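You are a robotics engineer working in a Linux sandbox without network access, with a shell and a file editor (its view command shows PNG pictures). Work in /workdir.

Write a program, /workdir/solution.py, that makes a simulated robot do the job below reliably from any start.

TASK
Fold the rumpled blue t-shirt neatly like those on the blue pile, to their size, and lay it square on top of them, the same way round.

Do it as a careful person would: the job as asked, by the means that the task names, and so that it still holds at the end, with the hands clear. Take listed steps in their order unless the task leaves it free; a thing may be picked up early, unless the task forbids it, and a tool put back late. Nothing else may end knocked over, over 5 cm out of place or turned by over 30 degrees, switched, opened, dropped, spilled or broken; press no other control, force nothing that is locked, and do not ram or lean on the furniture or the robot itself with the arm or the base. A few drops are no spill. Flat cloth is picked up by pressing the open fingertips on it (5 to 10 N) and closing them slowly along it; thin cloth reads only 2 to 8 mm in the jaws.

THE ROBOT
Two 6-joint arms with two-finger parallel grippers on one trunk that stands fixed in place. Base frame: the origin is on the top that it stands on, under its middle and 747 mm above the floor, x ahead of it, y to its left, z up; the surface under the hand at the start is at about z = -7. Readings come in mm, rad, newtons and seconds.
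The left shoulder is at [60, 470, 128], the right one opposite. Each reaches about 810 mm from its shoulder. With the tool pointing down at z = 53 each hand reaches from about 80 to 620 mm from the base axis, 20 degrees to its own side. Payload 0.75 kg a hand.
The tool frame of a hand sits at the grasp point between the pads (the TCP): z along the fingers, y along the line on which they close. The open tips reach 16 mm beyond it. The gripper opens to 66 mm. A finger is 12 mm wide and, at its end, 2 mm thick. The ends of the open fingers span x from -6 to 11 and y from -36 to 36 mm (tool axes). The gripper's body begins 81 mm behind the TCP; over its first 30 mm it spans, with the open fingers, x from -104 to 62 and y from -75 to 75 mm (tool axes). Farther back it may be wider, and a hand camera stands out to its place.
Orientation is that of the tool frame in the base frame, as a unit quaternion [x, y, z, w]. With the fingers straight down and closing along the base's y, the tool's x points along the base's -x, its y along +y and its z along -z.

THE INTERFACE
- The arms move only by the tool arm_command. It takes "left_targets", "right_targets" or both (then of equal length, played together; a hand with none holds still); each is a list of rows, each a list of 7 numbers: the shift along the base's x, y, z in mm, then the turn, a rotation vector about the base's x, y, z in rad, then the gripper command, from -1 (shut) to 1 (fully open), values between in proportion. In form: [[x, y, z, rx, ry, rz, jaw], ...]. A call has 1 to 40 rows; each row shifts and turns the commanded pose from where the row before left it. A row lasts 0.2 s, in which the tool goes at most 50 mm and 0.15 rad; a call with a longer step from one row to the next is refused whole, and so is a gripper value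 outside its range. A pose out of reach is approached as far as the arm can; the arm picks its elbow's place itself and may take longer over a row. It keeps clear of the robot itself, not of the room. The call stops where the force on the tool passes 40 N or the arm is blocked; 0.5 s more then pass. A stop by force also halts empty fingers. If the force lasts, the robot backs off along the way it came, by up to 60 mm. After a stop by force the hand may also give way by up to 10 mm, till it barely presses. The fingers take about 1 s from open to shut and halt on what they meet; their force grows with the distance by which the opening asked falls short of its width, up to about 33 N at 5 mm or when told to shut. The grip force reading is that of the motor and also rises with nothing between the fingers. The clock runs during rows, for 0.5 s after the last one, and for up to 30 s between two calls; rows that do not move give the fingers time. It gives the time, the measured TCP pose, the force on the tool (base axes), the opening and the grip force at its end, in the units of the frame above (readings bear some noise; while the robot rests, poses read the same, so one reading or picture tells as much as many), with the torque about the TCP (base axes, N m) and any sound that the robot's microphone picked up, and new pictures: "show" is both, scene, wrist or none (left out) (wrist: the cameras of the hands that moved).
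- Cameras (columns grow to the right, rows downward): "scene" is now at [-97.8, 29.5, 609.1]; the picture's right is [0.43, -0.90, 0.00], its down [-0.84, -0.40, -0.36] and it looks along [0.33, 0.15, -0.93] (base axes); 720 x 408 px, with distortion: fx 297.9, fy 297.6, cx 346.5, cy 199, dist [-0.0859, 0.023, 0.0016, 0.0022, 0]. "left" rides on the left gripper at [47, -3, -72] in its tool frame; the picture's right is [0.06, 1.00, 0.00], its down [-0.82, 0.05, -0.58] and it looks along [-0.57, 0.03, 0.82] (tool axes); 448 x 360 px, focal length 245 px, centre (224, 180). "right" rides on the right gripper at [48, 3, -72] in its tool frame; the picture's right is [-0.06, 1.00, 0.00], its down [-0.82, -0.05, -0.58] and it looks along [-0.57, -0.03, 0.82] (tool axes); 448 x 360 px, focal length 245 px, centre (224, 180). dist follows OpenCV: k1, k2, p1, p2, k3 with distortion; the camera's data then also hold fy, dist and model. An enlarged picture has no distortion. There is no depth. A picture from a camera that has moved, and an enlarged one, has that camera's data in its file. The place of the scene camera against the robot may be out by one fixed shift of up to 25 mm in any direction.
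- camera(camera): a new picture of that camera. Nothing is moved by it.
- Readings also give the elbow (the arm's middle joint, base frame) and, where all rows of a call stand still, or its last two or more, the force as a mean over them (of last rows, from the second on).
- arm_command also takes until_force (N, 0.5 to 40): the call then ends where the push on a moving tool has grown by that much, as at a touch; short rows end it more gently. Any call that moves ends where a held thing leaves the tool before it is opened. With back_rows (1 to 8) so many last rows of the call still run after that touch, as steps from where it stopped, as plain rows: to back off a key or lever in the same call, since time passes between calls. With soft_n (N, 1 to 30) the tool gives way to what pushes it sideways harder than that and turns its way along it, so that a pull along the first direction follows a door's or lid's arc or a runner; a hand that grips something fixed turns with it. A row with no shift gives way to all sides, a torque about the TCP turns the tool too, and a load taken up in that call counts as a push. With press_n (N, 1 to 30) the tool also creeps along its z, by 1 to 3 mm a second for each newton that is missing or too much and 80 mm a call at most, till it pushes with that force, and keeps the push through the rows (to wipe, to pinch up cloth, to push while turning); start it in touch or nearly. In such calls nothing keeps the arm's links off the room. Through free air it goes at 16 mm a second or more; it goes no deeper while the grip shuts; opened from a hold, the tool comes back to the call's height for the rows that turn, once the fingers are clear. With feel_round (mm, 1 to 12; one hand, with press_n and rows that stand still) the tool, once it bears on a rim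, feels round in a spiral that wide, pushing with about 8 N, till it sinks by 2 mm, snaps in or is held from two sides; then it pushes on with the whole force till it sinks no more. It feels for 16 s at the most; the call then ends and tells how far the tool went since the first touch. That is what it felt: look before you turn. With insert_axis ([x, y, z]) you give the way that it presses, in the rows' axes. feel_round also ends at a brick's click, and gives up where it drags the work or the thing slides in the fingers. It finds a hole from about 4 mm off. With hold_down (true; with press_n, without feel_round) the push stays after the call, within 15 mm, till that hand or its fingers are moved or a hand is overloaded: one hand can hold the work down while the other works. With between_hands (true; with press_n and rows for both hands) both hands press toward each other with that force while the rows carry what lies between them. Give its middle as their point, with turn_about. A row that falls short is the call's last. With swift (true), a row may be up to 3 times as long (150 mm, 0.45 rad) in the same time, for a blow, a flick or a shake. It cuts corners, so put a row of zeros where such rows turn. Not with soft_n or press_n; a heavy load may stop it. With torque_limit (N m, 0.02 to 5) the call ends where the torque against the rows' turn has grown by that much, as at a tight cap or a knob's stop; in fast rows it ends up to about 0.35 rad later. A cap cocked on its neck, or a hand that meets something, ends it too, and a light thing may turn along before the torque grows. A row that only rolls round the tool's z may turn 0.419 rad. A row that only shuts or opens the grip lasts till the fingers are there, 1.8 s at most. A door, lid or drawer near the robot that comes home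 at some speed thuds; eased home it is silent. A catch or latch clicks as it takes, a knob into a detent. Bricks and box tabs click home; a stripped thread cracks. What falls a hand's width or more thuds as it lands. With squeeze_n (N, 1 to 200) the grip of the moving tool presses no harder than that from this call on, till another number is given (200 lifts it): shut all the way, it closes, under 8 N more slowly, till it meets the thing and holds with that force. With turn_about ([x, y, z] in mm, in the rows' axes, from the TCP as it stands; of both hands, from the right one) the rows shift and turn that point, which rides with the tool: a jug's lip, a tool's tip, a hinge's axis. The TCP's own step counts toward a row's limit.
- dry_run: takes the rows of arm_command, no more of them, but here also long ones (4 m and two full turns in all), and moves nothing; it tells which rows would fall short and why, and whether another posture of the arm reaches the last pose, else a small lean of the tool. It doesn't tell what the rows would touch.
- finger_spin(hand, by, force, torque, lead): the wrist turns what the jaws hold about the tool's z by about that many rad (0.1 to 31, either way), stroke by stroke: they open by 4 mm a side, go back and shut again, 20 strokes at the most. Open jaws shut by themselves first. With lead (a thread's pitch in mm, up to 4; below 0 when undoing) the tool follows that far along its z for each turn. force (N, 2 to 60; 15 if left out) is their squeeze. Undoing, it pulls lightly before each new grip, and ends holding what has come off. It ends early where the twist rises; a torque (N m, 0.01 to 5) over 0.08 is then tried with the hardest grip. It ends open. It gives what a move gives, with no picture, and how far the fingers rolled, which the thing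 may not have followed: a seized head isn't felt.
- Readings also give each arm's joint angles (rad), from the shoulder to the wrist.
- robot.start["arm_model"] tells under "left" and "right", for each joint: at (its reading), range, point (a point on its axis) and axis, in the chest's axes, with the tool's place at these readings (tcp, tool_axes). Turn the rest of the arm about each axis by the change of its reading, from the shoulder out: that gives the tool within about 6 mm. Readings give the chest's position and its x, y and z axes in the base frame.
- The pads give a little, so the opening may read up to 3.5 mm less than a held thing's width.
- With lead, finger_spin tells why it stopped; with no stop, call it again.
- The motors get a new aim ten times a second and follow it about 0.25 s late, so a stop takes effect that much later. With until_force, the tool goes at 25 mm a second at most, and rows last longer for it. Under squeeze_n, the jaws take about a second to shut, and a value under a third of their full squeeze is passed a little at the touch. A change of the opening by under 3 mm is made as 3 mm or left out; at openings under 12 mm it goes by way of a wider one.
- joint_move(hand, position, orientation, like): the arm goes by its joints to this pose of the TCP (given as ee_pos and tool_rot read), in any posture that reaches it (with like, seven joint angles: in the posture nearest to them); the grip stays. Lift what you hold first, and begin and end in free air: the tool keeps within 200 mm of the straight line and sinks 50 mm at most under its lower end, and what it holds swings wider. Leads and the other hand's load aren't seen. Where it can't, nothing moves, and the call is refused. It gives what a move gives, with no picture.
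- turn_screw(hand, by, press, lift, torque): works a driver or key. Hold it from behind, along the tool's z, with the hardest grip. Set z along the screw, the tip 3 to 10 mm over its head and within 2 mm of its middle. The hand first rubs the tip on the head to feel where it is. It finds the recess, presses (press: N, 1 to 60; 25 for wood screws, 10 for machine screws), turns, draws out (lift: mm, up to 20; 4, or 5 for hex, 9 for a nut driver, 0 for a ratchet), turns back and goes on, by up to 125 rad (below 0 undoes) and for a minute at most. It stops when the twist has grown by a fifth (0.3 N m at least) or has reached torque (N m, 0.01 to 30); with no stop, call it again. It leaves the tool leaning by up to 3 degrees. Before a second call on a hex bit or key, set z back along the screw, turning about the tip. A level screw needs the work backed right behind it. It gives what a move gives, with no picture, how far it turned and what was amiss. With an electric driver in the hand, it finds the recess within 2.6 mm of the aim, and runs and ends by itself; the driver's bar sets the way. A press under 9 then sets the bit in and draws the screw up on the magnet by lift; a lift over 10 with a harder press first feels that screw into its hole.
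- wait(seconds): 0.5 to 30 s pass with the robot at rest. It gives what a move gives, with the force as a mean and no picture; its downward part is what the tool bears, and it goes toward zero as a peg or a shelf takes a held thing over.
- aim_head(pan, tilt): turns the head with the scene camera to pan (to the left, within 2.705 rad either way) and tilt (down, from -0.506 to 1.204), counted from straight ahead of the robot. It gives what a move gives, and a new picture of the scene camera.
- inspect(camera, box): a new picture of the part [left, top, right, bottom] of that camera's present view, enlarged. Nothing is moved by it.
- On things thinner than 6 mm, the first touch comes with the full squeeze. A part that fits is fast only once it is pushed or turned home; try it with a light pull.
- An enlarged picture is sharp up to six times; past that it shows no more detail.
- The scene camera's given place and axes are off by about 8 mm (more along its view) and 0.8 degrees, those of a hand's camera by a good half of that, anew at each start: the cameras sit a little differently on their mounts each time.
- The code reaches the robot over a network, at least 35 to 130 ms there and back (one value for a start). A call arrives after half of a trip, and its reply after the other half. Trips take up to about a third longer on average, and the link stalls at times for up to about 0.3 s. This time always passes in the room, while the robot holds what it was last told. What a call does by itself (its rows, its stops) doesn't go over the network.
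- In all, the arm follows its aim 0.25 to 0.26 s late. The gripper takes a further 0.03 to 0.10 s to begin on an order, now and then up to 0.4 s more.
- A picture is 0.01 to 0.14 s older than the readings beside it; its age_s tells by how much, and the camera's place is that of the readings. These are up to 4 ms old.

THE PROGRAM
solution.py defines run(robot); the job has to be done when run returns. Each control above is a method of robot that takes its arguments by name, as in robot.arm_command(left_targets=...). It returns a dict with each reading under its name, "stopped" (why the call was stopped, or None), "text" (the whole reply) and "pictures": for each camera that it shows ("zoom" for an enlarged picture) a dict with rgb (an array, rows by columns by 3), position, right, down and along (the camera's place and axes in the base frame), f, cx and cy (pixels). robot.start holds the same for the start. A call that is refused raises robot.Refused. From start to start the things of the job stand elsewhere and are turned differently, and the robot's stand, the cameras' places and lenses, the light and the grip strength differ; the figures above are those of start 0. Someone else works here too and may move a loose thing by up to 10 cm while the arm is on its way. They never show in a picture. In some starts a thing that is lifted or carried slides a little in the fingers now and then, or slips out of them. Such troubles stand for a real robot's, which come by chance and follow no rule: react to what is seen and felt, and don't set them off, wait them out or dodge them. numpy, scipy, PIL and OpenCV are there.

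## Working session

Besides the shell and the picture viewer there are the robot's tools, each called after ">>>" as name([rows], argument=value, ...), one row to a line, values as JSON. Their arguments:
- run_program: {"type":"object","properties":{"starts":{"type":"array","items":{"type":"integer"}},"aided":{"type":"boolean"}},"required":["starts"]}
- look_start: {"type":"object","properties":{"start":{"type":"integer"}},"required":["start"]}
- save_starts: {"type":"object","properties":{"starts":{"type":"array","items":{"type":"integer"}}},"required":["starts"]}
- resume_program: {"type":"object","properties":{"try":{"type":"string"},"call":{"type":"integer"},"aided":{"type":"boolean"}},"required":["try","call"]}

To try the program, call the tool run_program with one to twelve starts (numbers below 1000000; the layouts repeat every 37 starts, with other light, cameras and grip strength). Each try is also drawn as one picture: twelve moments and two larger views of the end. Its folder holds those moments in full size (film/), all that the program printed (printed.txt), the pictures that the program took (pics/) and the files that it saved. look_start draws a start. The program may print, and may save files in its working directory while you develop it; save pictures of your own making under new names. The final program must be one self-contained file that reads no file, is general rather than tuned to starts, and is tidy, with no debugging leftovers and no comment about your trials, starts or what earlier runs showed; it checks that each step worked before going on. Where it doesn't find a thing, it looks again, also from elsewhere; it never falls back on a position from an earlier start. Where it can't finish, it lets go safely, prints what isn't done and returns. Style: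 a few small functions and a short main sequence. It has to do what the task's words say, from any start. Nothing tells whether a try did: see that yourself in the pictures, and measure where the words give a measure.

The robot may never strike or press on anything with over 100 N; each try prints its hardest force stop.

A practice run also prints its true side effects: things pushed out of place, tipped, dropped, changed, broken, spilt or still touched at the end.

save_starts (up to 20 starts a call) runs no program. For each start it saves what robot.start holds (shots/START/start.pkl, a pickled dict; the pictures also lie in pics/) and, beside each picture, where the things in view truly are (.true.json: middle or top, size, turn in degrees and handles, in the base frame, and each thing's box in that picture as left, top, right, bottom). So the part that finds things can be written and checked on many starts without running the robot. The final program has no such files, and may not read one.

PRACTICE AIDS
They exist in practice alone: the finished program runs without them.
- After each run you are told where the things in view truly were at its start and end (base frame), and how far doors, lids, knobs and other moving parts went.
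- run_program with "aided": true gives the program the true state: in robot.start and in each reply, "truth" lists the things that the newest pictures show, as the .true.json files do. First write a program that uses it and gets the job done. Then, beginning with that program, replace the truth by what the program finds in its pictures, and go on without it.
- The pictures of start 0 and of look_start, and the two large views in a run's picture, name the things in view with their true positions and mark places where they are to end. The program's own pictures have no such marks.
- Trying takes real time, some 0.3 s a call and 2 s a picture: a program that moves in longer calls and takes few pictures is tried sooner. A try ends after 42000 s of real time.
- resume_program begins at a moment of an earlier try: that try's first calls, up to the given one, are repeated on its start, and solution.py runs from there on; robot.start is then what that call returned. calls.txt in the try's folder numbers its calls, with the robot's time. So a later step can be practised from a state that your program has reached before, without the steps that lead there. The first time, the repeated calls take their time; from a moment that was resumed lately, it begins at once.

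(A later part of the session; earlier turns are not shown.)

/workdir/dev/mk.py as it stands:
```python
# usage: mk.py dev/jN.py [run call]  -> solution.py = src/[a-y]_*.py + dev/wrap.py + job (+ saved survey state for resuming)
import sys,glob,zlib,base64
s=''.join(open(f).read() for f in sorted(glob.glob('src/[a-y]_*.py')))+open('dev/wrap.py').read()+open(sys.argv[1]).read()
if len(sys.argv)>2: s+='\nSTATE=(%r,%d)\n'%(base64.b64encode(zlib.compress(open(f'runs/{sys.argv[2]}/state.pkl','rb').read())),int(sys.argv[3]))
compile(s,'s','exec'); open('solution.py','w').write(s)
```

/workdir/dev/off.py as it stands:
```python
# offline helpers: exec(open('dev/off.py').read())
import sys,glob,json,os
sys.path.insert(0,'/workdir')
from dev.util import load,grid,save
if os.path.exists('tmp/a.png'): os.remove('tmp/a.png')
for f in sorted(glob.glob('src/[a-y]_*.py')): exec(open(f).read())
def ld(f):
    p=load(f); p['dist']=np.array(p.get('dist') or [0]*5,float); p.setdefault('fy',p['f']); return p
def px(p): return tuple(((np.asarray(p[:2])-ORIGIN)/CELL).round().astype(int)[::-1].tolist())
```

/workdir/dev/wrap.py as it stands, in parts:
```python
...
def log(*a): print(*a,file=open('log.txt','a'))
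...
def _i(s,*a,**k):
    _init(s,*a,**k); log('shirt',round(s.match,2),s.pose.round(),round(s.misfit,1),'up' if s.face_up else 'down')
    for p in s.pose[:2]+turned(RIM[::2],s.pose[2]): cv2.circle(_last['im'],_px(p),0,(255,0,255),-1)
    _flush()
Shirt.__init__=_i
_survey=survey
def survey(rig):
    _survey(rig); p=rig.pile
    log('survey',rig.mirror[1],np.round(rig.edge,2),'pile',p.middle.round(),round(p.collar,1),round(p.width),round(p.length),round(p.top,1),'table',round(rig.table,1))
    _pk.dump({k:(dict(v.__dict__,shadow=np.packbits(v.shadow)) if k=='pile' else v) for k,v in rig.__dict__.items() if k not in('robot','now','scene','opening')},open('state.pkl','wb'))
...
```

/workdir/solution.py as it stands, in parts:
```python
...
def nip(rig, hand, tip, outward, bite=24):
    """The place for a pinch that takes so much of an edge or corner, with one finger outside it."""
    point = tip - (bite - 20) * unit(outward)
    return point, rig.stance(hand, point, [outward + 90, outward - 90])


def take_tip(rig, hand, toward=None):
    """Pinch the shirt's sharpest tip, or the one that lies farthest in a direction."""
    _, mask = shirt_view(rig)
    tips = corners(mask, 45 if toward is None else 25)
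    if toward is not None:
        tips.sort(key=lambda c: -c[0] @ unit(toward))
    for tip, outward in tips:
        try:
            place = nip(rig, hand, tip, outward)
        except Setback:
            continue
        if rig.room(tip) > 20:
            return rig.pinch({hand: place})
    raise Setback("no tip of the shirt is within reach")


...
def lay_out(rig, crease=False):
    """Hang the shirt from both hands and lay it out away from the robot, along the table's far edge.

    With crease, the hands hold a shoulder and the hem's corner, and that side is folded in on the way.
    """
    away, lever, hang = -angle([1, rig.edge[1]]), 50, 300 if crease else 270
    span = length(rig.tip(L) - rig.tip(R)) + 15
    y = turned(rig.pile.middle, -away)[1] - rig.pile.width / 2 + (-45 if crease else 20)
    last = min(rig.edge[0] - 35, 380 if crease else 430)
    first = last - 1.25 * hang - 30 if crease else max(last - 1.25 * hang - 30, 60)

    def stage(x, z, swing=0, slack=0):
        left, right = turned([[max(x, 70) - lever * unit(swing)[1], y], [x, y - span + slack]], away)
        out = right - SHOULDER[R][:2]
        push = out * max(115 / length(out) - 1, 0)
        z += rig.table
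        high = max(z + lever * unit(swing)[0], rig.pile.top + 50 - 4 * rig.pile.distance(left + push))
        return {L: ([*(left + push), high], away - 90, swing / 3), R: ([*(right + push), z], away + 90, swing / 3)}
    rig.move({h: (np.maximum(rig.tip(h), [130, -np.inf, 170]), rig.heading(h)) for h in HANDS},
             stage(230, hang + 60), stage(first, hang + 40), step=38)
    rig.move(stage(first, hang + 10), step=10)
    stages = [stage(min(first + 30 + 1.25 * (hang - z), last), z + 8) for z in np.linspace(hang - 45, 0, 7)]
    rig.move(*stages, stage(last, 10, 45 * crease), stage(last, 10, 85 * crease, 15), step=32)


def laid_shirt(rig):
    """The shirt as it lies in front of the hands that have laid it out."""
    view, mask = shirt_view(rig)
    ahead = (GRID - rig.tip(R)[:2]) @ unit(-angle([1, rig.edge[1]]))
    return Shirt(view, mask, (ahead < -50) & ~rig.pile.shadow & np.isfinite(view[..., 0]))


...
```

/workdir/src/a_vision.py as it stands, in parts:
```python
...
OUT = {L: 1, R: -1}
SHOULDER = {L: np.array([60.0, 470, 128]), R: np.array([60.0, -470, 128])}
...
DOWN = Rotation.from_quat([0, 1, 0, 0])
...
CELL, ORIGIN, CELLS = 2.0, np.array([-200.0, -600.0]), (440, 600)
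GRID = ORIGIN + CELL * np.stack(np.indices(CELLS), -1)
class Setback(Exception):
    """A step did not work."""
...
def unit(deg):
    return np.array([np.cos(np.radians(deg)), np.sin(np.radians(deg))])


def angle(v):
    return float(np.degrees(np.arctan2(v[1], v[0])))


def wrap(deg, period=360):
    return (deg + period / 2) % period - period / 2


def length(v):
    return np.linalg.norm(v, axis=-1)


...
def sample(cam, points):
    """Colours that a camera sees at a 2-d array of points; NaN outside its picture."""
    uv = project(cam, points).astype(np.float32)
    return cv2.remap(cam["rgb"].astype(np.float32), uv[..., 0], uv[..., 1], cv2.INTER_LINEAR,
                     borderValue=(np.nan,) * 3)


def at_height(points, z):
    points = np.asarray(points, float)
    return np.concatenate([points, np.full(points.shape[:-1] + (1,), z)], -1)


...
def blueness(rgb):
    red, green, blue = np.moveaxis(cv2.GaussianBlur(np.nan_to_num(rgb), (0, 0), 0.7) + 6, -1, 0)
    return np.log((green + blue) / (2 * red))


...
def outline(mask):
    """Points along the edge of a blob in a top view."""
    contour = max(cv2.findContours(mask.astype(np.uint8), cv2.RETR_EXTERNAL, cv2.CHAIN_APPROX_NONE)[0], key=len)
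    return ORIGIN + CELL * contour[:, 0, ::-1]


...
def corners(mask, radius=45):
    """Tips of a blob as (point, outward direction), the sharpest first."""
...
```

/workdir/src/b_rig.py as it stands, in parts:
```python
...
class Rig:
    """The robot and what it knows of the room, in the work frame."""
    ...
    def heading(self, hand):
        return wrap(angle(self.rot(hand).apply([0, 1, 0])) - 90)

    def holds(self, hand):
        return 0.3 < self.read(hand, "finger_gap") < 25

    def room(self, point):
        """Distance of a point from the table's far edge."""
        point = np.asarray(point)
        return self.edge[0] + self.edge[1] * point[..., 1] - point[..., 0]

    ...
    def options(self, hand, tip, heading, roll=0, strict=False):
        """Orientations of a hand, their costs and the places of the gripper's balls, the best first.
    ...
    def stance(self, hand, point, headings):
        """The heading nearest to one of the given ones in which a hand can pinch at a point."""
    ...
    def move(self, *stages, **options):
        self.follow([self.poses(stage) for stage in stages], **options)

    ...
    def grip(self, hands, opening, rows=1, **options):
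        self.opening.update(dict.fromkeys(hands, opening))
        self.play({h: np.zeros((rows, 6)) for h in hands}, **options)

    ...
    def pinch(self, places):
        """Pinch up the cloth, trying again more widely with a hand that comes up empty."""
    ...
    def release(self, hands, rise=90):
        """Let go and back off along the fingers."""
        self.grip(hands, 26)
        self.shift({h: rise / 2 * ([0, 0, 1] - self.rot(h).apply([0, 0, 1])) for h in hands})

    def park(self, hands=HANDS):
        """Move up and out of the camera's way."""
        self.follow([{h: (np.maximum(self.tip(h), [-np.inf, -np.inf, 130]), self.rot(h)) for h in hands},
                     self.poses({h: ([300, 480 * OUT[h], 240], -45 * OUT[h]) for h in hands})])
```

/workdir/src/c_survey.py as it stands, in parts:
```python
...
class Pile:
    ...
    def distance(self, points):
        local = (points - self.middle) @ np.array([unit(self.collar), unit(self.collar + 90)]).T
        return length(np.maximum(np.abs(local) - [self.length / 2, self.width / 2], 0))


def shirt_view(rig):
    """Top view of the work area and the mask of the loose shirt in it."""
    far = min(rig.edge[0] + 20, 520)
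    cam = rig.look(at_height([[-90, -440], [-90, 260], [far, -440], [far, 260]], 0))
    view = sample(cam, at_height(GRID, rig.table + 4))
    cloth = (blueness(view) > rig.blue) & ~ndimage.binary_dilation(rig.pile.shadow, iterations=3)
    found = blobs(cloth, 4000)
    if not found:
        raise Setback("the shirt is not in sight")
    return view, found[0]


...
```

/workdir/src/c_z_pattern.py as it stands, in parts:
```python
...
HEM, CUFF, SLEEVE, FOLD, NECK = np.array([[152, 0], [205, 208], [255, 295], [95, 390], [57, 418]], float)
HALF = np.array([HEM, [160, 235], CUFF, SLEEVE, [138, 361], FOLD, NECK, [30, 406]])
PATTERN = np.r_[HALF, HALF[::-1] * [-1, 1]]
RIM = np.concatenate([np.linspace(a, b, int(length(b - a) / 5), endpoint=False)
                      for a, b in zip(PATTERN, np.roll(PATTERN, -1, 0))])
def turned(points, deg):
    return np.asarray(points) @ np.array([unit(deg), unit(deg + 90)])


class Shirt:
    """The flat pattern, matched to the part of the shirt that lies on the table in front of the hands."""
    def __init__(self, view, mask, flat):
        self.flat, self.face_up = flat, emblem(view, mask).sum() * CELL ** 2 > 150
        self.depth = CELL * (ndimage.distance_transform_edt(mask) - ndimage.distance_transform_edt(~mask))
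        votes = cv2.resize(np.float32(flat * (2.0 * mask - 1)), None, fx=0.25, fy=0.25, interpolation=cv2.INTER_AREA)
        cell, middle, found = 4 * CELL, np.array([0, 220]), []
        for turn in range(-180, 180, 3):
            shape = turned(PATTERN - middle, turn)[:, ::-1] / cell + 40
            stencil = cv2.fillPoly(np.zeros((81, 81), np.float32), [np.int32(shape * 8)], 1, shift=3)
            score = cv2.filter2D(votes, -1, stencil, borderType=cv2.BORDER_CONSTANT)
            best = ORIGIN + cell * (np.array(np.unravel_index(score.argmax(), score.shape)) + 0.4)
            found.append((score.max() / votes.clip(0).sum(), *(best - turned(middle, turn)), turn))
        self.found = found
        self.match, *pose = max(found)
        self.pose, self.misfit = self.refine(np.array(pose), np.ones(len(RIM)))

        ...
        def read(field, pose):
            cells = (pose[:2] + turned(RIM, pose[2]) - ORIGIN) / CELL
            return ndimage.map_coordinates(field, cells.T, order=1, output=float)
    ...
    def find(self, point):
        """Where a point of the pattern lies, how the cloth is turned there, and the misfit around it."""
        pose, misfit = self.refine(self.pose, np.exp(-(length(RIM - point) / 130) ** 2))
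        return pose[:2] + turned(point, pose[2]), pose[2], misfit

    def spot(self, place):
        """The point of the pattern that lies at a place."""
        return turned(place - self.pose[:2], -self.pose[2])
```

View /workdir/tmp/a.png

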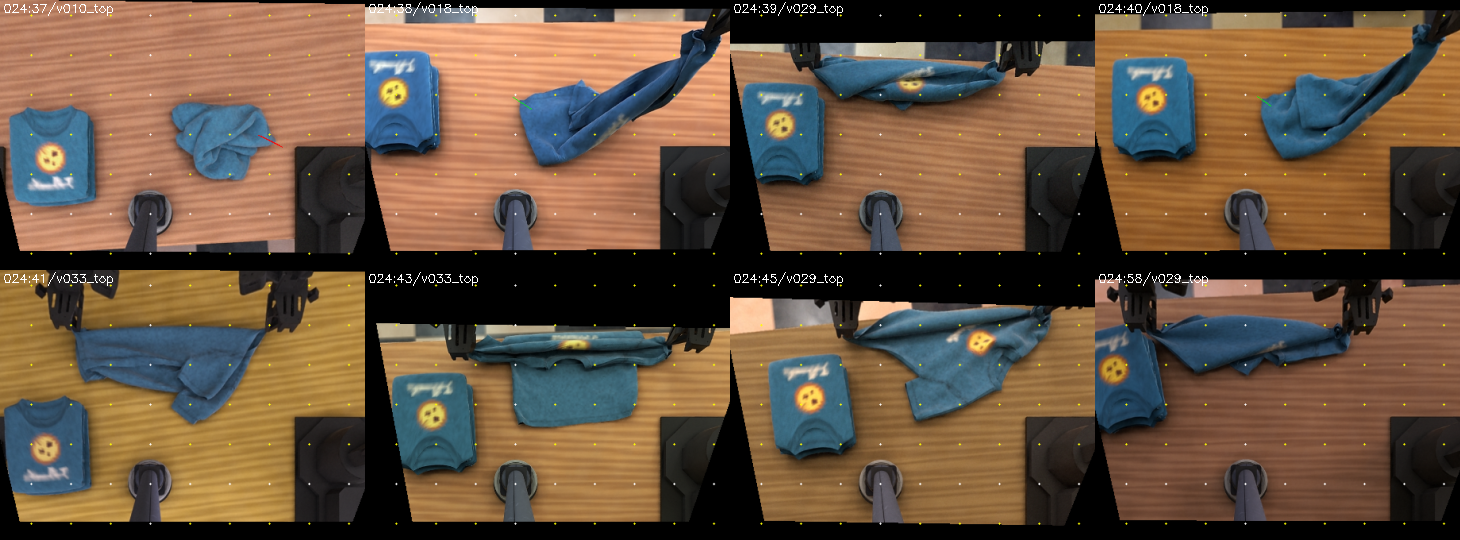

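```bash
cd /workdir
python3 - <<'EOF'
import re
p='src/c_z_pattern.py'; s=open(p).read()
s=s.replace("        self.found = found\n","")
s=s.replace("PATTERN = np.r_[HALF","WAIST, SEAM = np.array([[95, 20], [95, 368]], float)  # where the fold line is pinched\nPATTERN = np.r_[HALF")
open(p,'w').write(s)
p='src/c_survey.py'; s=open(p).read()
s=s.replace('''def shirt_view(rig):
    """Top view of the work area and the mask of the loose shirt in it."""''','''def shirt_view(rig, thick=4):
    """Top view of the work area and the mask of the loose shirt in it."""''')
s=s.replace('''    cloth = (blueness(view) > rig.blue) & ~ndimage.binary_dilation(rig.pile.shadow, iterations=3)
''','''    cloth = np.minimum(blueness(view), blueness(sample(cam, at_height(GRID, rig.table + thick)))) > rig.blue
    cloth &= ~ndimage.binary_dilation(rig.pile.shadow, iterations=3)
''')
open(p,'w').write(s)
EOF
cat > src/d_unfold.py <<'EOF'


# ---------------------------------------------------------------- opening the shirt out

# Pairs of points for the left and the right hand. Laying the shirt out by one pair bares an earlier one.
HOLDS = [(WAIST, SEAM), (HEM, SEAM), (HEM, SLEEVE * [-1, 1]), (SLEEVE, SLEEVE * [-1, 1])]


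def nip(rig, hand, tip, outward, bite=24):
    """The place for a pinch that takes so much of an edge or corner, with one finger outside it."""
    point = tip - (bite - 20) * unit(outward)
    return point, rig.stance(hand, point, [outward + 90, outward - 90])


def take_tip(rig, hand, toward=None):
    """Pinch the shirt's sharpest tip, or the one that lies farthest in a direction."""
    _, mask = shirt_view(rig)
    tips = corners(mask, 45 if toward is None else 25)
    if toward is not None:
        tips.sort(key=lambda c: -c[0] @ unit(toward))
    for tip, outward in tips:
        try:
            place = nip(rig, hand, tip, outward)
        except Setback:
            continue
        if rig.room(tip) > 20:
            return rig.pinch({hand: place})
    raise Setback("no tip of the shirt is within reach")


def trail(rig, hand):
    """Let the shirt hang from one hand and lay it out toward that hand's side, lowest point first."""
    out, here = OUT[hand], rig.tip(hand)
    x = np.clip(rig.edge[0] - 160, 170, 240)
    y, low = (min(rig.pile.side - 60, 60), 25) if hand == R else (-170, rig.pile.top + 90)
    rig.move({hand: ([(here[0] + x) / 2, here[1], max(here[2], 250)], rig.heading(hand))},
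             {hand: ([x, y + 80 * out, 450], -70 * out)}, {hand: ([x, y, 520], -70 * out)})
    rig.grip([hand], 0, 4)
    rig.move(*[{hand: ([x, y + out * gone, z], -75 * out)} for gone, z in ((0, 470), (140, 350), (270, 230))],
             {hand: ([240, y + out * 480, low], -90 * out)}, step=32)


def lay_out(rig, span, crease=False):
    """Hang the shirt from both hands and lay it out away from the robot, along the table's far edge.

    With crease, the hands hold a side of the shirt, which comes to lie folded in.
    """
    away, hang = -angle([1, rig.edge[1]]), 300 if crease else 270
    y = turned(rig.pile.middle, -away)[1] - rig.pile.width / 2
    y = min(y - 45, 70) if crease else y + 20
    last = min(rig.edge[0] - 30, 370 if crease else 430)
    first = max(last - 1.25 * hang - 30, -10 if crease else 60)

    def stage(x, z, lean=0):
        left, right = turned([[max(x, 70), y], [x, y - span]], away)
        out = right - SHOULDER[R][:2]
        push = out * max(115 / length(out) - 1, 0)
        high = max(rig.table + z, rig.pile.top + 50 - 4 * rig.pile.distance(left + push))
        return {L: ([*(left + push), high], away - 90, -lean), R: ([*(right + push), rig.table + z], away + 90, lean)}
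    rig.move({h: (np.maximum(rig.tip(h), [130, -np.inf, 170]), rig.heading(h)) for h in HANDS},
             stage(230, hang + 60), stage(first, hang + 40), step=38)
    rig.move(stage(first, hang + 10), step=10)
    rig.move(*[stage(last - (last - first - 30) * z / hang, z + 8, 30 * (1 - z / hang))
               for z in np.linspace(hang - 45, 0, 7)], step=32)


def laid_shirt(rig):
    """The shirt as it lies in front of the hands that have laid it out."""
    view, mask = shirt_view(rig)
    ahead = (GRID - rig.tip(R)[:2]) @ unit(-angle([1, rig.edge[1]]))
    return Shirt(view, mask, (ahead < -50) & ~rig.pile.shadow & np.isfinite(view[..., 0]))


def grip_at(rig, shirt, hand, point):
    """The place for a pinch at a point of the pattern, which has to lie flat and bare."""
    place, turn, misfit = shirt.find(point)
    if misfit > 9 or place[0] > rig.tip(hand)[0] - 90:
        raise Setback("the shirt does not lie open")
    if abs(point[0]) == FOLD[0]:
        return place, rig.stance(hand, place, [turn + 90 * OUT[hand]])
    tip, outward = min(corners(shirt.depth > 0, 25), key=lambda c: length(c[0] - place))
    return nip(rig, hand, tip, outward)


def next_hold(rig, shirt):
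    """The best pair of points to hold next, and the pinches that it takes; None if there is none."""
    spots = {h: shirt.spot(rig.tip(h)[:2]) for h in HANDS}
    if shirt.match < 0.85 or abs(spots[L][0]) < 50 or shirt.area < 25000:
        return None
    for pair in [np.multiply(pair, [side, 1]) for pair in HOLDS for side in (1, -1)]:
        fresh = [(h, p) for h, p in zip(HANDS, pair)
                 if abs(p[0]) == FOLD[0] or length(spots[h] - p * [1, 0.8]) > 100]
        try:
            if fresh:
                return pair, {h: grip_at(rig, shirt, h, p) for h, p in fresh}
        except Setback:
            continue
    return None


def open_out(rig, hand):
    """From any state, try to lay the shirt out face down with its far side folded in."""
    holding = [h for h in HANDS if rig.opening[h] == 0 and rig.holds(h)]
    if len(holding) != 1:
        rig.release(HANDS)
        rig.park()
        take_tip(rig, hand, 180 if holding else None)
    else:
        hand = holding[0]
        rig.park([HANDS[hand == L]])
    trail(rig, hand)
    take_tip(rig, HANDS[hand == L], -90 * OUT[hand])
    lay_out(rig, length(rig.tip(L) - rig.tip(R)) + 15)
    for _ in range(8):
        shirt = laid_shirt(rig)
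        hold = next_hold(rig, shirt)
        if hold is None:
            break
        (left, right), places = hold
        rig.release(places)
        rig.pinch(places)
        lay_out(rig, length(left - right) + 5 - 20 * sum(abs(p[0]) > FOLD[0] for p in (left, right)), right[1] == SEAM[1])
        if left[1] == WAIST[1] and shirt.face_up:
            rig.release(HANDS)
            return rig.park()
    raise Setback("the shirt does not lie open")
EOF
cat > src/e_fold.py <<'EOF'


# ---------------------------------------------------------------- folding and stacking

class Folded:
    """The partly folded shirt, in a frame that is turned to its far side: its outline and its bounds."""

    def __init__(self, rig, thick):
        _, mask = shirt_view(rig, thick)
        points = GRID[mask]
        self.turn = min(range(-30, 31), key=lambda a: np.percentile((points - points.mean(0)) @ unit(a), 98))
        self.points, self.edge = turned(points, -self.turn), turned(outline(mask), -self.turn)
        (self.near, self.right), (self.far, self.left) = np.percentile(self.points, [1, 99], axis=0) + [[-2], [2]]
        self.right = self.edge[:, 1].min()

    def place(self, x, y):
        return turned([x, y], self.turn)

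    def sides(self, y):
        """Where the near and the far side lie around a y."""
        return np.percentile(self.points[np.abs(self.points[:, 1] - y) < 35, 0], [1, 99]) + [-2, 2]

    def end_grips(self, far_hand, bite):
        """Places for pinching the two corners of the left end."""
        near, far = self.sides(self.left - 50)
        grips = {}
        for hand in HANDS:
            x = far - 27 if hand == far_hand else near + 27
            y = self.edge[np.abs(self.edge[:, 0] - x) < 6, 1].max()
            grips[hand] = self.place(x, y + 20 - bite), self.turn
        return grips


def carried(grips, shifts, heights, lean=0, toward=0):
    """The stage with the hands shifted from their grips, and their fingers leaning toward a direction."""
    shifts, heights = np.broadcast_to(shifts, (2, 2)), np.broadcast_to(heights, 2)
    return {h: ([*(grips[h][0] + v), z], grips[h][1], lean * unit(toward - grips[h][1])[1])
            for h, v, z in zip(HANDS, shifts, heights)}


def fold_side(rig):
    """Fold the near side in, by the hem's corner and the sleeve, to the width of the pile."""
    shirt = Folded(rig, 8)
    tips = np.array([shirt.edge[np.argmax(shirt.edge @ [-1, 1])] - [0, 16],
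                     shirt.edge[np.argmax(shirt.edge @ [-1, -0.4])]])
    grips = {h: nip(rig, h, shirt.place(*tip), shirt.turn + 180) for h, tip in zip(HANDS, tips)}
    rig.pinch(grips)
    ways = 2 * (shirt.far - rig.pile.width - tips[:, 0]) - 35

    def stage(part):
        return carried(grips, np.outer(part * ways, unit(shirt.turn)),
                       rig.table + 18 + (15 + 0.3 * ways) * np.sin(np.pi * part), 30 * part, shirt.turn + 180)
    rig.move(*map(stage, np.linspace(0.2, 1, 5)), step=25)
    now = Folded(rig, 8)
    ways += [np.clip(2 * (np.ptp(now.sides(y)) - rig.pile.width), -20, 60) for y in (shirt.left - 50, shirt.right + 100)]
    rig.move(stage(1), step=15)
    rig.release(HANDS)
    rig.park()


def fold_half(rig):
    """Draw the strip within reach of both hands and fold its hem up, to the length of the pile."""
    strip = Folded(rig, 10)
    grips = strip.end_grips(L, 26)
    rig.pinch(grips)
    along = unit(strip.turn + 90)
    draw = max(min(rig.pile.side - 60, 50) - strip.place(strip.near, strip.right + rig.pile.length)[1], 0)

    def stage(y, z, lean=0):
        return carried(grips, y * along, rig.table + z, lean, strip.turn + 90)
    rig.move(stage(-40, 110), stage(draw - 70, 150), step=25)
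    way = Folded(rig, 10).right + 75 - strip.left
    middle = way + rig.pile.length - 75
    rig.move(stage(middle, 140), stage((middle + way) / 2, 100, 10), stage(way, 30, 15), step=25)
    now = Folded(rig, 16)
    rig.move(stage(way - np.clip(2 * (now.left - now.right - rig.pile.length), -30, 30), 25, 15), step=15)
    rig.release(HANDS)
    rig.park()


def stack(rig):
    """Lift the folded shirt by its fold and lay it on the pile, collar first."""
    pile = rig.pile = Pile(rig, rig.pile.top)
    shirt = Folded(rig, 16)
    swing = wrap(pile.collar - shirt.turn - 90)
    grips = shirt.end_grips(L if swing > 0 else R, 30)
    rig.pinch(grips)
    middle = (grips[L][0] + grips[R][0]) / 2
    end = pile.middle - (pile.length / 2 - 20) * unit(pile.collar)

    def stage(place, z, part=1, lean=0):
        held = {h: (place + turned(p - middle, part * swing), heading + part * swing) for h, (p, heading) in grips.items()}
        return carried(held, 0, z, lean, pile.collar)

    def over(back, z, lean):
        return stage(end + back * unit(pile.collar), pile.top + z, 1, lean)
    clear = middle - 60 * unit(shirt.turn + 90)
    rig.move(stage(clear, 150, 0), stage(clear, pile.top + 260, 0), stage([230, 100], pile.top + 260, 0.6),
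             over(235, 260, 10), step=30)
    rig.move(over(235, 195, 10), step=12)
    rig.move(over(170, 175, 15), over(110, 130, 20), over(50, 75, 25), over(0, 22, 30), step=20)
    rig.release(HANDS)
    rig.park()
EOF
python3 - <<'EOF'
p='/workdir/src/c_z_pattern.py'; s=open(p).read()
s=s.replace("        self.depth = CELL","        self.area = (mask & flat).sum() * CELL ** 2\n        self.depth = CELL")
open(p,'w').write(s)
p='/workdir/dev/wrap.py'; s=open(p).read()
s=s.replace("'up' if s.face_up else 'down')","'up' if s.face_up else 'down',s.area)")
s=s.replace("_survey=survey\n","""_nh=next_hold
def next_hold(rig,shirt):
    r=_nh(rig,shirt); log('HOLD spots',[shirt.spot(rig.tip(h)[:2]).round().tolist() for h in HANDS],'->',r and (r[0].tolist(),list(r[1])),'misfits',[round(shirt.find(p*[s,1])[2],1) for s in(1,-1) for p in(WAIST,SEAM,SLEEVE)]); return r
_fi=Folded.__init__
def _f(s,*a,**k):
    _fi(s,*a,**k); log('FOLDED turn',s.turn,'near,far,right,left',np.round([s.near,s.far,s.right,s.left]),'size',round(s.far-s.near),round(s.left-s.right))
Folded.__init__=_f
_survey=survey
""")
open(p,'w').write(s)
EOF
cat > dev/j4.py <<'EOF'
def job(rig):
    if rig.pile is None: survey(rig)
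    for i in range(3):
        try:
            open_out(rig,HANDS[(i+1)%2]); break
        except Setback as e: log('SETBACK',e)
    else: return
    log('== fold_side'); fold_side(rig)
    log('== fold_half'); fold_half(rig)
    log('== stack'); stack(rig)
    Pile(rig,rig.pile.top+20)
EOF
cat > dev/fake.py <<'EOF'
# kinematic smoke test of the motion code: python3 dev/fake.py [pilex piley collar E]
exec(open('dev/off.py').read())
import pickle
a=[float(v) for v in sys.argv[1:5]] or [176,163,186,420]
POSES=[]
class Fake:
    def __init__(s):
        s.start={'time':0,'stopped':None}
        for h in HANDS: s.start.update({h+'_ee_pos':np.array([300,480*OUT[h],240.]),h+'_tool_rot':[0,1,0,0],h+'_finger_gap':40})
        s.n=dict(s.start)
    def arm_command(s,**k):
        out=[]
        for h in HANDS:
            rows=k.get(h+'_targets') or []
            for r in rows:
                assert length(r[:3])<=50 and length(r[3:6])<=.15,r
                s.n[h+'_ee_pos']=s.n[h+'_ee_pos']+r[:3]; s.n[h+'_tool_rot']=(Rotation.from_rotvec(r[3:6])*Rotation.from_quat(s.n[h+'_tool_rot'])).as_quat(); s.n[h+'_finger_gap']=max(33*(r[6]+1),2)
            n=len(rows) or 0
        return dict(s.n)
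rig=Rig(Fake()); rig.edge=(a[3],0.0)
P=Pile.__new__(Pile); P.__dict__=dict(top=58,middle=np.array(a[:2]),width=189,length=229,collar=wrap(a[2]),side=a[1]-100,shadow=GRID[...,0]>1e9); rig.pile=P
Pile=lambda *k:P
_poses=Rig.poses
def poses(s,stage):
    r=_poses(s,stage); POSES.append(r); t=[]
    for h,(p,q) in r.items():
        z=q.apply([0,0,1]); o=s.options(h,*stage[h]); i=np.argmin((o[0]*q.inv()).magnitude())
        e=(q*DOWN.inv()).as_euler('ZXY',degrees=True)
        t.append(f"{h[0]} {p.round().astype(int).tolist()} h{e[0]:.0f} r{e[1]:.0f} p{-e[2]:.0f} c{o[1][i]:.0f}")
    if '-q' not in sys.argv: print('  ',' | '.join(t))
    return r
Rig.poses=poses
def poly(pts):
    m=np.zeros(CELLS,np.uint8); cv2.fillPoly(m,[np.int32([px(p) for p in pts])],1); return m>0
M=[]
def shirt_view(rig,*k): return None,(M.pop(0) if len(M)>1 else M[0])
X=min(a[3]-30,370)+15; Y=min(a[1]-95-45,70)+20
def rect(x0,x1,y0,y1): return poly([[x0,y0],[x1,y0],[x1,y1],[x0,y1]])
M[:]=[poly([[X-95+min(u,95),Y-v] for u,v in RIM]),rect(X-190,X,Y-418,Y)]
print('fold_side'); fold_side(rig)
F=min(P.side-60,50)
M[:]=[rect(X-190,X,Y-418,Y),rect(X-190,X,F-229,Y),rect(X-190,X,F-229,F)]
print('fold_half'); fold_half(rig)
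print('stack'); stack(rig)
EOF
python3 dev/fake.py
```

```text
fold_side
   l [141, 28, 106] h-92 r0 p-0 c0 | r [40, -252, 106] h88 r0 p-0 c0
   l [141, 28, 41] h-92 r0 p-0 c0 | r [40, -252, 41] h88 r0 p-0 c0
   l [141, 28, 4] h-92 r0 p-0 c0 | r [40, -252, 4] h88 r0 p-0 c0
   l [160, 27, 43] h-92 r-5 p0 c0 | r [96, -254, 75] h88 r5 p-0 c0
   l [179, 27, 59] h-92 r-10 p-0 c0 | r [151, -256, 111] h88 r10 p-0 c0
   l [198, 26, 59] h-92 r-20 p-0 c0 | r [207, -258, 111] h88 r20 p0 c0
   l [217, 25, 43] h-92 r-25 p-0 c0 | r [262, -260, 75] h88 r25 p-0 c0
   l [236, 25, 17] h-92 r-30 p-0 c0 | r [318, -262, 18] h88 r30 p0 c0
   l [240, 24, 18] h-92 r-30 p-0 c0 | r [321, -262, 18] h88 r30 p0 c0
   l [300, 480, 240] h-45 r0 p-0 c0 | r [300, -480, 240] h45 r0 p-0 c0
fold_half
   l [359, 38, 110] h-1 r-0 p-9 c2 | r [222, 38, 110] h-1 r0 p18 c8
   l [359, 38, 44] h-1 r-0 p-9 c2 | r [222, 38, 44] h-1 r0 p18 c8
   l [359, 38, 7] h-1 r-0 p-9 c2 | r [222, 38, 7] h-1 r0 p18 c8
   l [359, -2, 113] h-1 r-5 p-0 c2 | r [222, -2, 113] h-1 r0 p21 c11
   l [361, 118, 153] h-1 r0 p-0 c0 | r [224, 118, 153] h-1 r15 p24 c31
   l [359, 0, 143] h-1 r-5 p3 c2 | r [222, 0, 143] h-1 r5 p21 c13
   l [357, -77, 103] h-1 r-15 p12 c50 | r [220, -77, 103] h-1 r10 p24 c14
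   l [356, -154, 33] h-1 r-25 p24 c134 | r [219, -154, 33] h-1 r20 p24 c16
   l [356, -164, 28] h-1 r-30 p18 c160 | r [219, -164, 28] h-1 r20 p18 c10
   l [300, 480, 240] h-45 r0 p-0 c0 | r [300, -480, 240] h45 r0 p-0 c0
stack
   l [359, -6, 113] h-2 r0 p6 c3 | r [223, -6, 113] h-2 r0 p27 c18
   l [359, -6, 48] h-2 r0 p-3 c0 | r [223, -6, 48] h-2 r0 p21 c11
   l [359, -6, 11] h-2 r0 p-3 c0 | r [223, -6, 11] h-2 r0 p21 c11
   l [357, -66, 150] h-2 r-20 p6 c31 | r [221, -66, 150] h-2 r0 p21 c11
   l [357, -66, 318] h-2 r-35 p27 c110 | r [221, -66, 318] h-2 r0 p30 c22
   l [265, 158, 318] h57 r0 p-0 c0 | r [195, 42, 318] h57 r0 p27 c18
   l [27, 216, 318] h96 r10 p-0 c0 | r [46, 81, 318] h96 r10 p30 c22
   l [27, 216, 253] h96 r10 p-0 c0 | r [46, 81, 253] h96 r10 p21 c11
   l [91, 223, 233] h96 r15 p0 c0 | r [110, 88, 233] h96 r15 p21 c11
   l [151, 229, 188] h96 r20 p0 c0 | r [170, 94, 188] h96 r20 p21 c11
   l [211, 235, 133] h96 r25 p-0 c0 | r [230, 100, 133] h96 r20 p24 c16
   l [261, 240, 80] h96 r30 p0 c0 | r [279, 105, 80] h96 r25 p30 c24
   l [300, 480, 240] h-45 r0 p-0 c0 | r [300, -480, 240] h45 r0 p-0 c0
```

```bash
cd /workdir && python3 - <<'EOF'
p='src/e_fold.py'; s=open(p).read()
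s=s.replace('''        points = GRID[mask]
        self.turn = min(range(-30, 31), key=lambda a: np.percentile((points - points.mean(0)) @ unit(a), 98))
        self.points, self.edge = turned(points, -self.turn), turned(outline(mask), -self.turn)
''','''        points, edge = GRID[mask], outline(mask)
        turns = np.arange(-30, 30, 0.5)
        ahead = edge @ unit(turns)
        self.turn = turns[np.exp(-((ahead - np.percentile(ahead, 92, axis=0)) / 5) ** 2).sum(0).argmax()]
        self.points, self.edge = turned(points, -self.turn), turned(edge, -self.turn)
''')
open(p,'w').write(s)
EOF
python3 dev/fake.py | head -3; python3 dev/mk.py dev/j4.py
```

```text
fold_side
   l [142, 28, 106] h-90 r0 p-0 c0 | r [40, -252, 106] h90 r0 p-0 c0
   l [142, 28, 41] h-90 r0 p-0 c0 | r [40, -252, 41] h90 r0 p-0 c0
```

>>> run_program(starts=[37,38,39,40,42,43,45,58], aided=true)

```text
start 37: the program ran to its end; ended at 441 s after 212 calls; force stops 0; side effects: shop shirt is still touched; picture: runs/028_start37/film.png
truly, at the start (base frame, mm): rumpled blue t-shirt middle [189.0, 171.0, 16.0], its own corners (two of the hem, then the upper outer ends) [[205.0, 160.0, -9.0], [186.0, 224.0, -8.0], [173.0, 264.0, -4.0], [236.0, 83.0, -9.0]], the middle of its top edge [217.0, 282.0, -8.0], 24% lying open; folded blue t-shirt middle [135.0, -229.0, 42.0], turned -93.0 degrees; folded blue t-shirt middle [148.0, -231.0, 21.0], turned -92.0 degrees; folded blue t-shirt middle [139.0, -227.0, 0.0], turned -94.0 degrees
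truly, at the end (base frame, mm): rumpled blue t-shirt middle [269.0, 113.0, -2.0], its own corners (two of the hem, then the upper outer ends) [[158.0, -98.0, -8.0], [338.0, -91.0, -1.0], [222.0, 210.0, 15.0], [129.0, 245.0, -6.0]], the middle of its top edge [357.0, 292.0, -6.0], 63% lying open; folded blue t-shirt middle [148.0, -231.0, 21.0], turned -92.0 degrees; folded blue t-shirt middle [139.0, -227.0, 0.0], turned -94.0 degrees; folded blue t-shirt middle [136.0, -231.0, 42.0], turned -96.0 degrees

start 38: the program ran to its end; ended at 221 s after 114 calls; force stops 0; side effects: none; picture: runs/028_start38/film.png
truly, at the start (base frame, mm): rumpled blue t-shirt middle [289.0, -128.0, 25.0], its own corners (two of the hem, then the upper outer ends) [[274.0, -117.0, 1.0], [291.0, -182.0, 1.0], [302.0, -222.0, 5.0], [246.0, -39.0, 0.0]], the middle of its top edge [258.0, -239.0, 1.0], 24% lying open; folded blue t-shirt middle [255.0, 279.0, 52.0], turned 90.0 degrees; folded blue t-shirt middle [242.0, 280.0, 30.0], turned 92.0 degrees; folded blue t-shirt middle [251.0, 277.0, 10.0], turned 89.0 degrees
truly, at the end (base frame, mm): rumpled blue t-shirt middle [277.0, -125.0, 7.0], its own corners (two of the hem, then the upper outer ends) [[178.0, 85.0, 1.0], [349.0, 105.0, 8.0], [210.0, -219.0, 20.0], [166.0, -233.0, 1.0]], the middle of its top edge [322.0, -318.0, 8.0], 60% lying open; folded blue t-shirt middle [253.0, 274.0, 52.0], turned 88.0 degrees; folded blue t-shirt middle [244.0, 278.0, 30.0], turned 90.0 degrees; folded blue t-shirt middle [251.0, 277.0, 10.0], turned 89.0 degrees

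start 39: the program ran to its end; ended at 167 s after 91 calls; force stops 0; side effects: shop shirt is still touched; picture: runs/028_start39/film.png
truly, at the start (base frame, mm): rumpled blue t-shirt middle [201.0, -207.0, 19.0], its own corners (two of the hem, then the upper outer ends) [[182.0, -202.0, -6.0], [222.0, -256.0, -6.0], [247.0, -289.0, -2.0], [128.0, -140.0, -6.0]], the middle of its top edge [212.0, -321.0, -6.0], 24% lying open; folded blue t-shirt middle [184.0, 232.0, 45.0], turned 87.0 degrees; folded blue t-shirt middle [171.0, 233.0, 24.0], turned 89.0 degrees; folded blue t-shirt middle [180.0, 230.0, 3.0], turned 86.0 degrees
truly, at the end (base frame, mm): rumpled blue t-shirt middle [317.0, -63.0, 5.0], its own corners (two of the hem, then the upper outer ends) [[179.0, -116.0, -3.0], [353.0, -311.0, 2.0], [263.0, -48.0, 18.0], [374.0, 156.0, 9.0]], the middle of its top edge [277.0, 79.0, -5.0], 41% lying open; folded blue t-shirt middle [180.0, 230.0, 3.0], turned 86.0 degrees; folded blue t-shirt middle [182.0, 226.0, 45.0], turned 85.0 degrees; folded blue t-shirt middle [173.0, 231.0, 24.0], turned 87.0 degrees

start 40: the program ran to its end; ended at 277 s after 124 calls; force stops 0; side effects: none; picture: runs/028_start40/film.png
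truly, at the start (base frame, mm): rumpled blue t-shirt middle [228.0, -202.0, 24.0], its own corners (two of the hem, then the upper outer ends) [[209.0, -200.0, 0.0], [257.0, -247.0, 0.0], [288.0, -276.0, 4.0], [145.0, -148.0, 0.0]], the middle of its top edge [259.0, -313.0, 0.0], 24% lying open; folded blue t-shirt middle [240.0, 218.0, 51.0], turned 91.0 degrees; folded blue t-shirt middle [227.0, 218.0, 29.0], turned 92.0 degrees; folded blue t-shirt middle [235.0, 215.0, 9.0], turned 89.0 degrees
truly, at the end (base frame, mm): rumpled blue t-shirt middle [268.0, -131.0, 5.0], its own corners (two of the hem, then the upper outer ends) [[353.0, 101.0, 10.0], [165.0, 54.0, 19.0], [112.0, -258.0, 4.0], [216.0, -228.0, 12.0]], the middle of its top edge [343.0, -316.0, 0.0], 66% lying open; folded blue t-shirt middle [239.0, 219.0, 51.0], turned 91.0 degrees; folded blue t-shirt middle [226.0, 219.0, 29.0], turned 92.0 degrees; folded blue t-shirt middle [235.0, 216.0, 9.0], turned 89.0 degrees

start 42: the program ran to its end; ended at 303 s after 147 calls; force stops 0; side effects: shop shirt is still touched; picture: runs/028_start42/film.png
truly, at the start (base frame, mm): rumpled blue t-shirt middle [262.0, -199.0, 17.0], its own corners (two of the hem, then the upper outer ends) [[247.0, -187.0, -7.0], [264.0, -252.0, -7.0], [275.0, -293.0, -3.0], [219.0, -110.0, -8.0]], the middle of its top edge [231.0, -309.0, -7.0], 24% lying open; folded blue t-shirt middle [203.0, 244.0, 43.0], turned 94.0 degrees; folded blue t-shirt middle [190.0, 244.0, 22.0], turned 95.0 degrees; folded blue t-shirt middle [199.0, 241.0, 2.0], turned 92.0 degrees
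truly, at the end (base frame, mm): rumpled blue t-shirt middle [347.0, -11.0, 3.0], its own corners (two of the hem, then the upper outer ends) [[402.0, -214.0, -7.0], [243.0, -151.0, 2.0], [259.0, 83.0, -8.0], [272.0, -5.0, 0.0]], the middle of its top edge [364.0, 125.0, 1.0], 47% lying open; folded blue t-shirt middle [199.0, 243.0, 2.0], turned 92.0 degrees; folded blue t-shirt middle [202.0, 239.0, 43.0], turned 91.0 degrees; folded blue t-shirt middle [192.0, 243.0, 22.0], turned 93.0 degrees

start 43: the program ran to its end; ended at 148 s after 77 calls; force stops 0; side effects: none; picture: runs/028_start43/film.png
truly, at the start (base frame, mm): rumpled blue t-shirt middle [147.0, -170.0, 20.0], its own corners (two of the hem, then the upper outer ends) [[128.0, -168.0, -4.0], [176.0, -215.0, -4.0], [206.0, -244.0, 0.0], [64.0, -116.0, -4.0]], the middle of its top edge [177.0, -281.0, -4.0], 24% lying open; folded blue t-shirt middle [137.0, 192.0, 47.0], turned 92.0 degrees; folded blue t-shirt middle [124.0, 193.0, 26.0], turned 93.0 degrees; folded blue t-shirt middle [133.0, 190.0, 5.0], turned 91.0 degrees
truly, at the end (base frame, mm): rumpled blue t-shirt middle [285.0, -163.0, 6.0], its own corners (two of the hem, then the upper outer ends) [[343.0, 75.0, -1.0], [110.0, -29.0, -3.0], [233.0, -278.0, -4.0], [265.0, -165.0, -4.0]], the middle of its top edge [318.0, -332.0, 22.0], 53% lying open; folded blue t-shirt middle [133.0, 190.0, 5.0], turned 91.0 degrees; folded blue t-shirt middle [124.0, 193.0, 26.0], turned 93.0 degrees; folded blue t-shirt middle [135.0, 200.0, 47.0], turned 102.0 degrees

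start 45: the program ran to its end; ended at 218 s after 105 calls; force stops 0; side effects: none; picture: runs/028_start45/film.png
truly, at the start (base frame, mm): rumpled blue t-shirt middle [295.0, -241.0, 19.0], its own corners (two of the hem, then the upper outer ends) [[276.0, -239.0, -5.0], [324.0, -285.0, -5.0], [355.0, -314.0, -1.0], [212.0, -188.0, -6.0]], the middle of its top edge [326.0, -351.0, -5.0], 24% lying open; folded blue t-shirt middle [176.0, 163.0, 45.0], turned 96.0 degrees
truly, at the end (base frame, mm): rumpled blue t-shirt middle [290.0, -168.0, 0.0], its own corners (two of the hem, then the upper outer ends) [[349.0, 65.0, 8.0], [173.0, 31.0, -5.0], [141.0, -301.0, -4.0], [249.0, -273.0, 12.0]], the middle of its top edge [380.0, -347.0, -5.0], 64% lying open; folded blue t-shirt middle [176.0, 163.0, 45.0], turned 96.0 degrees; folded blue t-shirt middle [163.0, 162.0, 24.0], turned 97.0 degrees; folded blue t-shirt middle [172.0, 160.0, 3.0], turned 95.0 degrees

start 58: the program ran to its end; ended at 287 s after 134 calls; force stops 0; side effects: none; picture: runs/028_start58/film.png
truly, at the start (base frame, mm): rumpled blue t-shirt middle [279.0, -72.0, 22.0], its own corners (two of the hem, then the upper outer ends) [[260.0, -68.0, -2.0], [304.0, -118.0, -2.0], [333.0, -150.0, 2.0], [200.0, -12.0, -3.0]], the middle of its top edge [301.0, -184.0, -2.0], 24% lying open; folded blue t-shirt middle [237.0, 298.0, 49.0], turned 93.0 degrees; folded blue t-shirt middle [224.0, 298.0, 27.0], turned 94.0 degrees; folded blue t-shirt middle [233.0, 295.0, 7.0], turned 91.0 degrees
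truly, at the end (base frame, mm): rumpled blue t-shirt middle [364.0, -30.0, 4.0], its own corners (two of the hem, then the upper outer ends) [[389.0, 223.0, 1.0], [205.0, 94.0, -1.0], [268.0, -187.0, 5.0], [307.0, -30.0, 10.0]], the middle of its top edge [438.0, -190.0, -1.0], 59% lying open; folded blue t-shirt middle [236.0, 293.0, 49.0], turned 90.0 degrees; folded blue t-shirt middle [226.0, 296.0, 27.0], turned 92.0 degrees; folded blue t-shirt middle [233.0, 296.0, 7.0], turned 91.0 degrees
```

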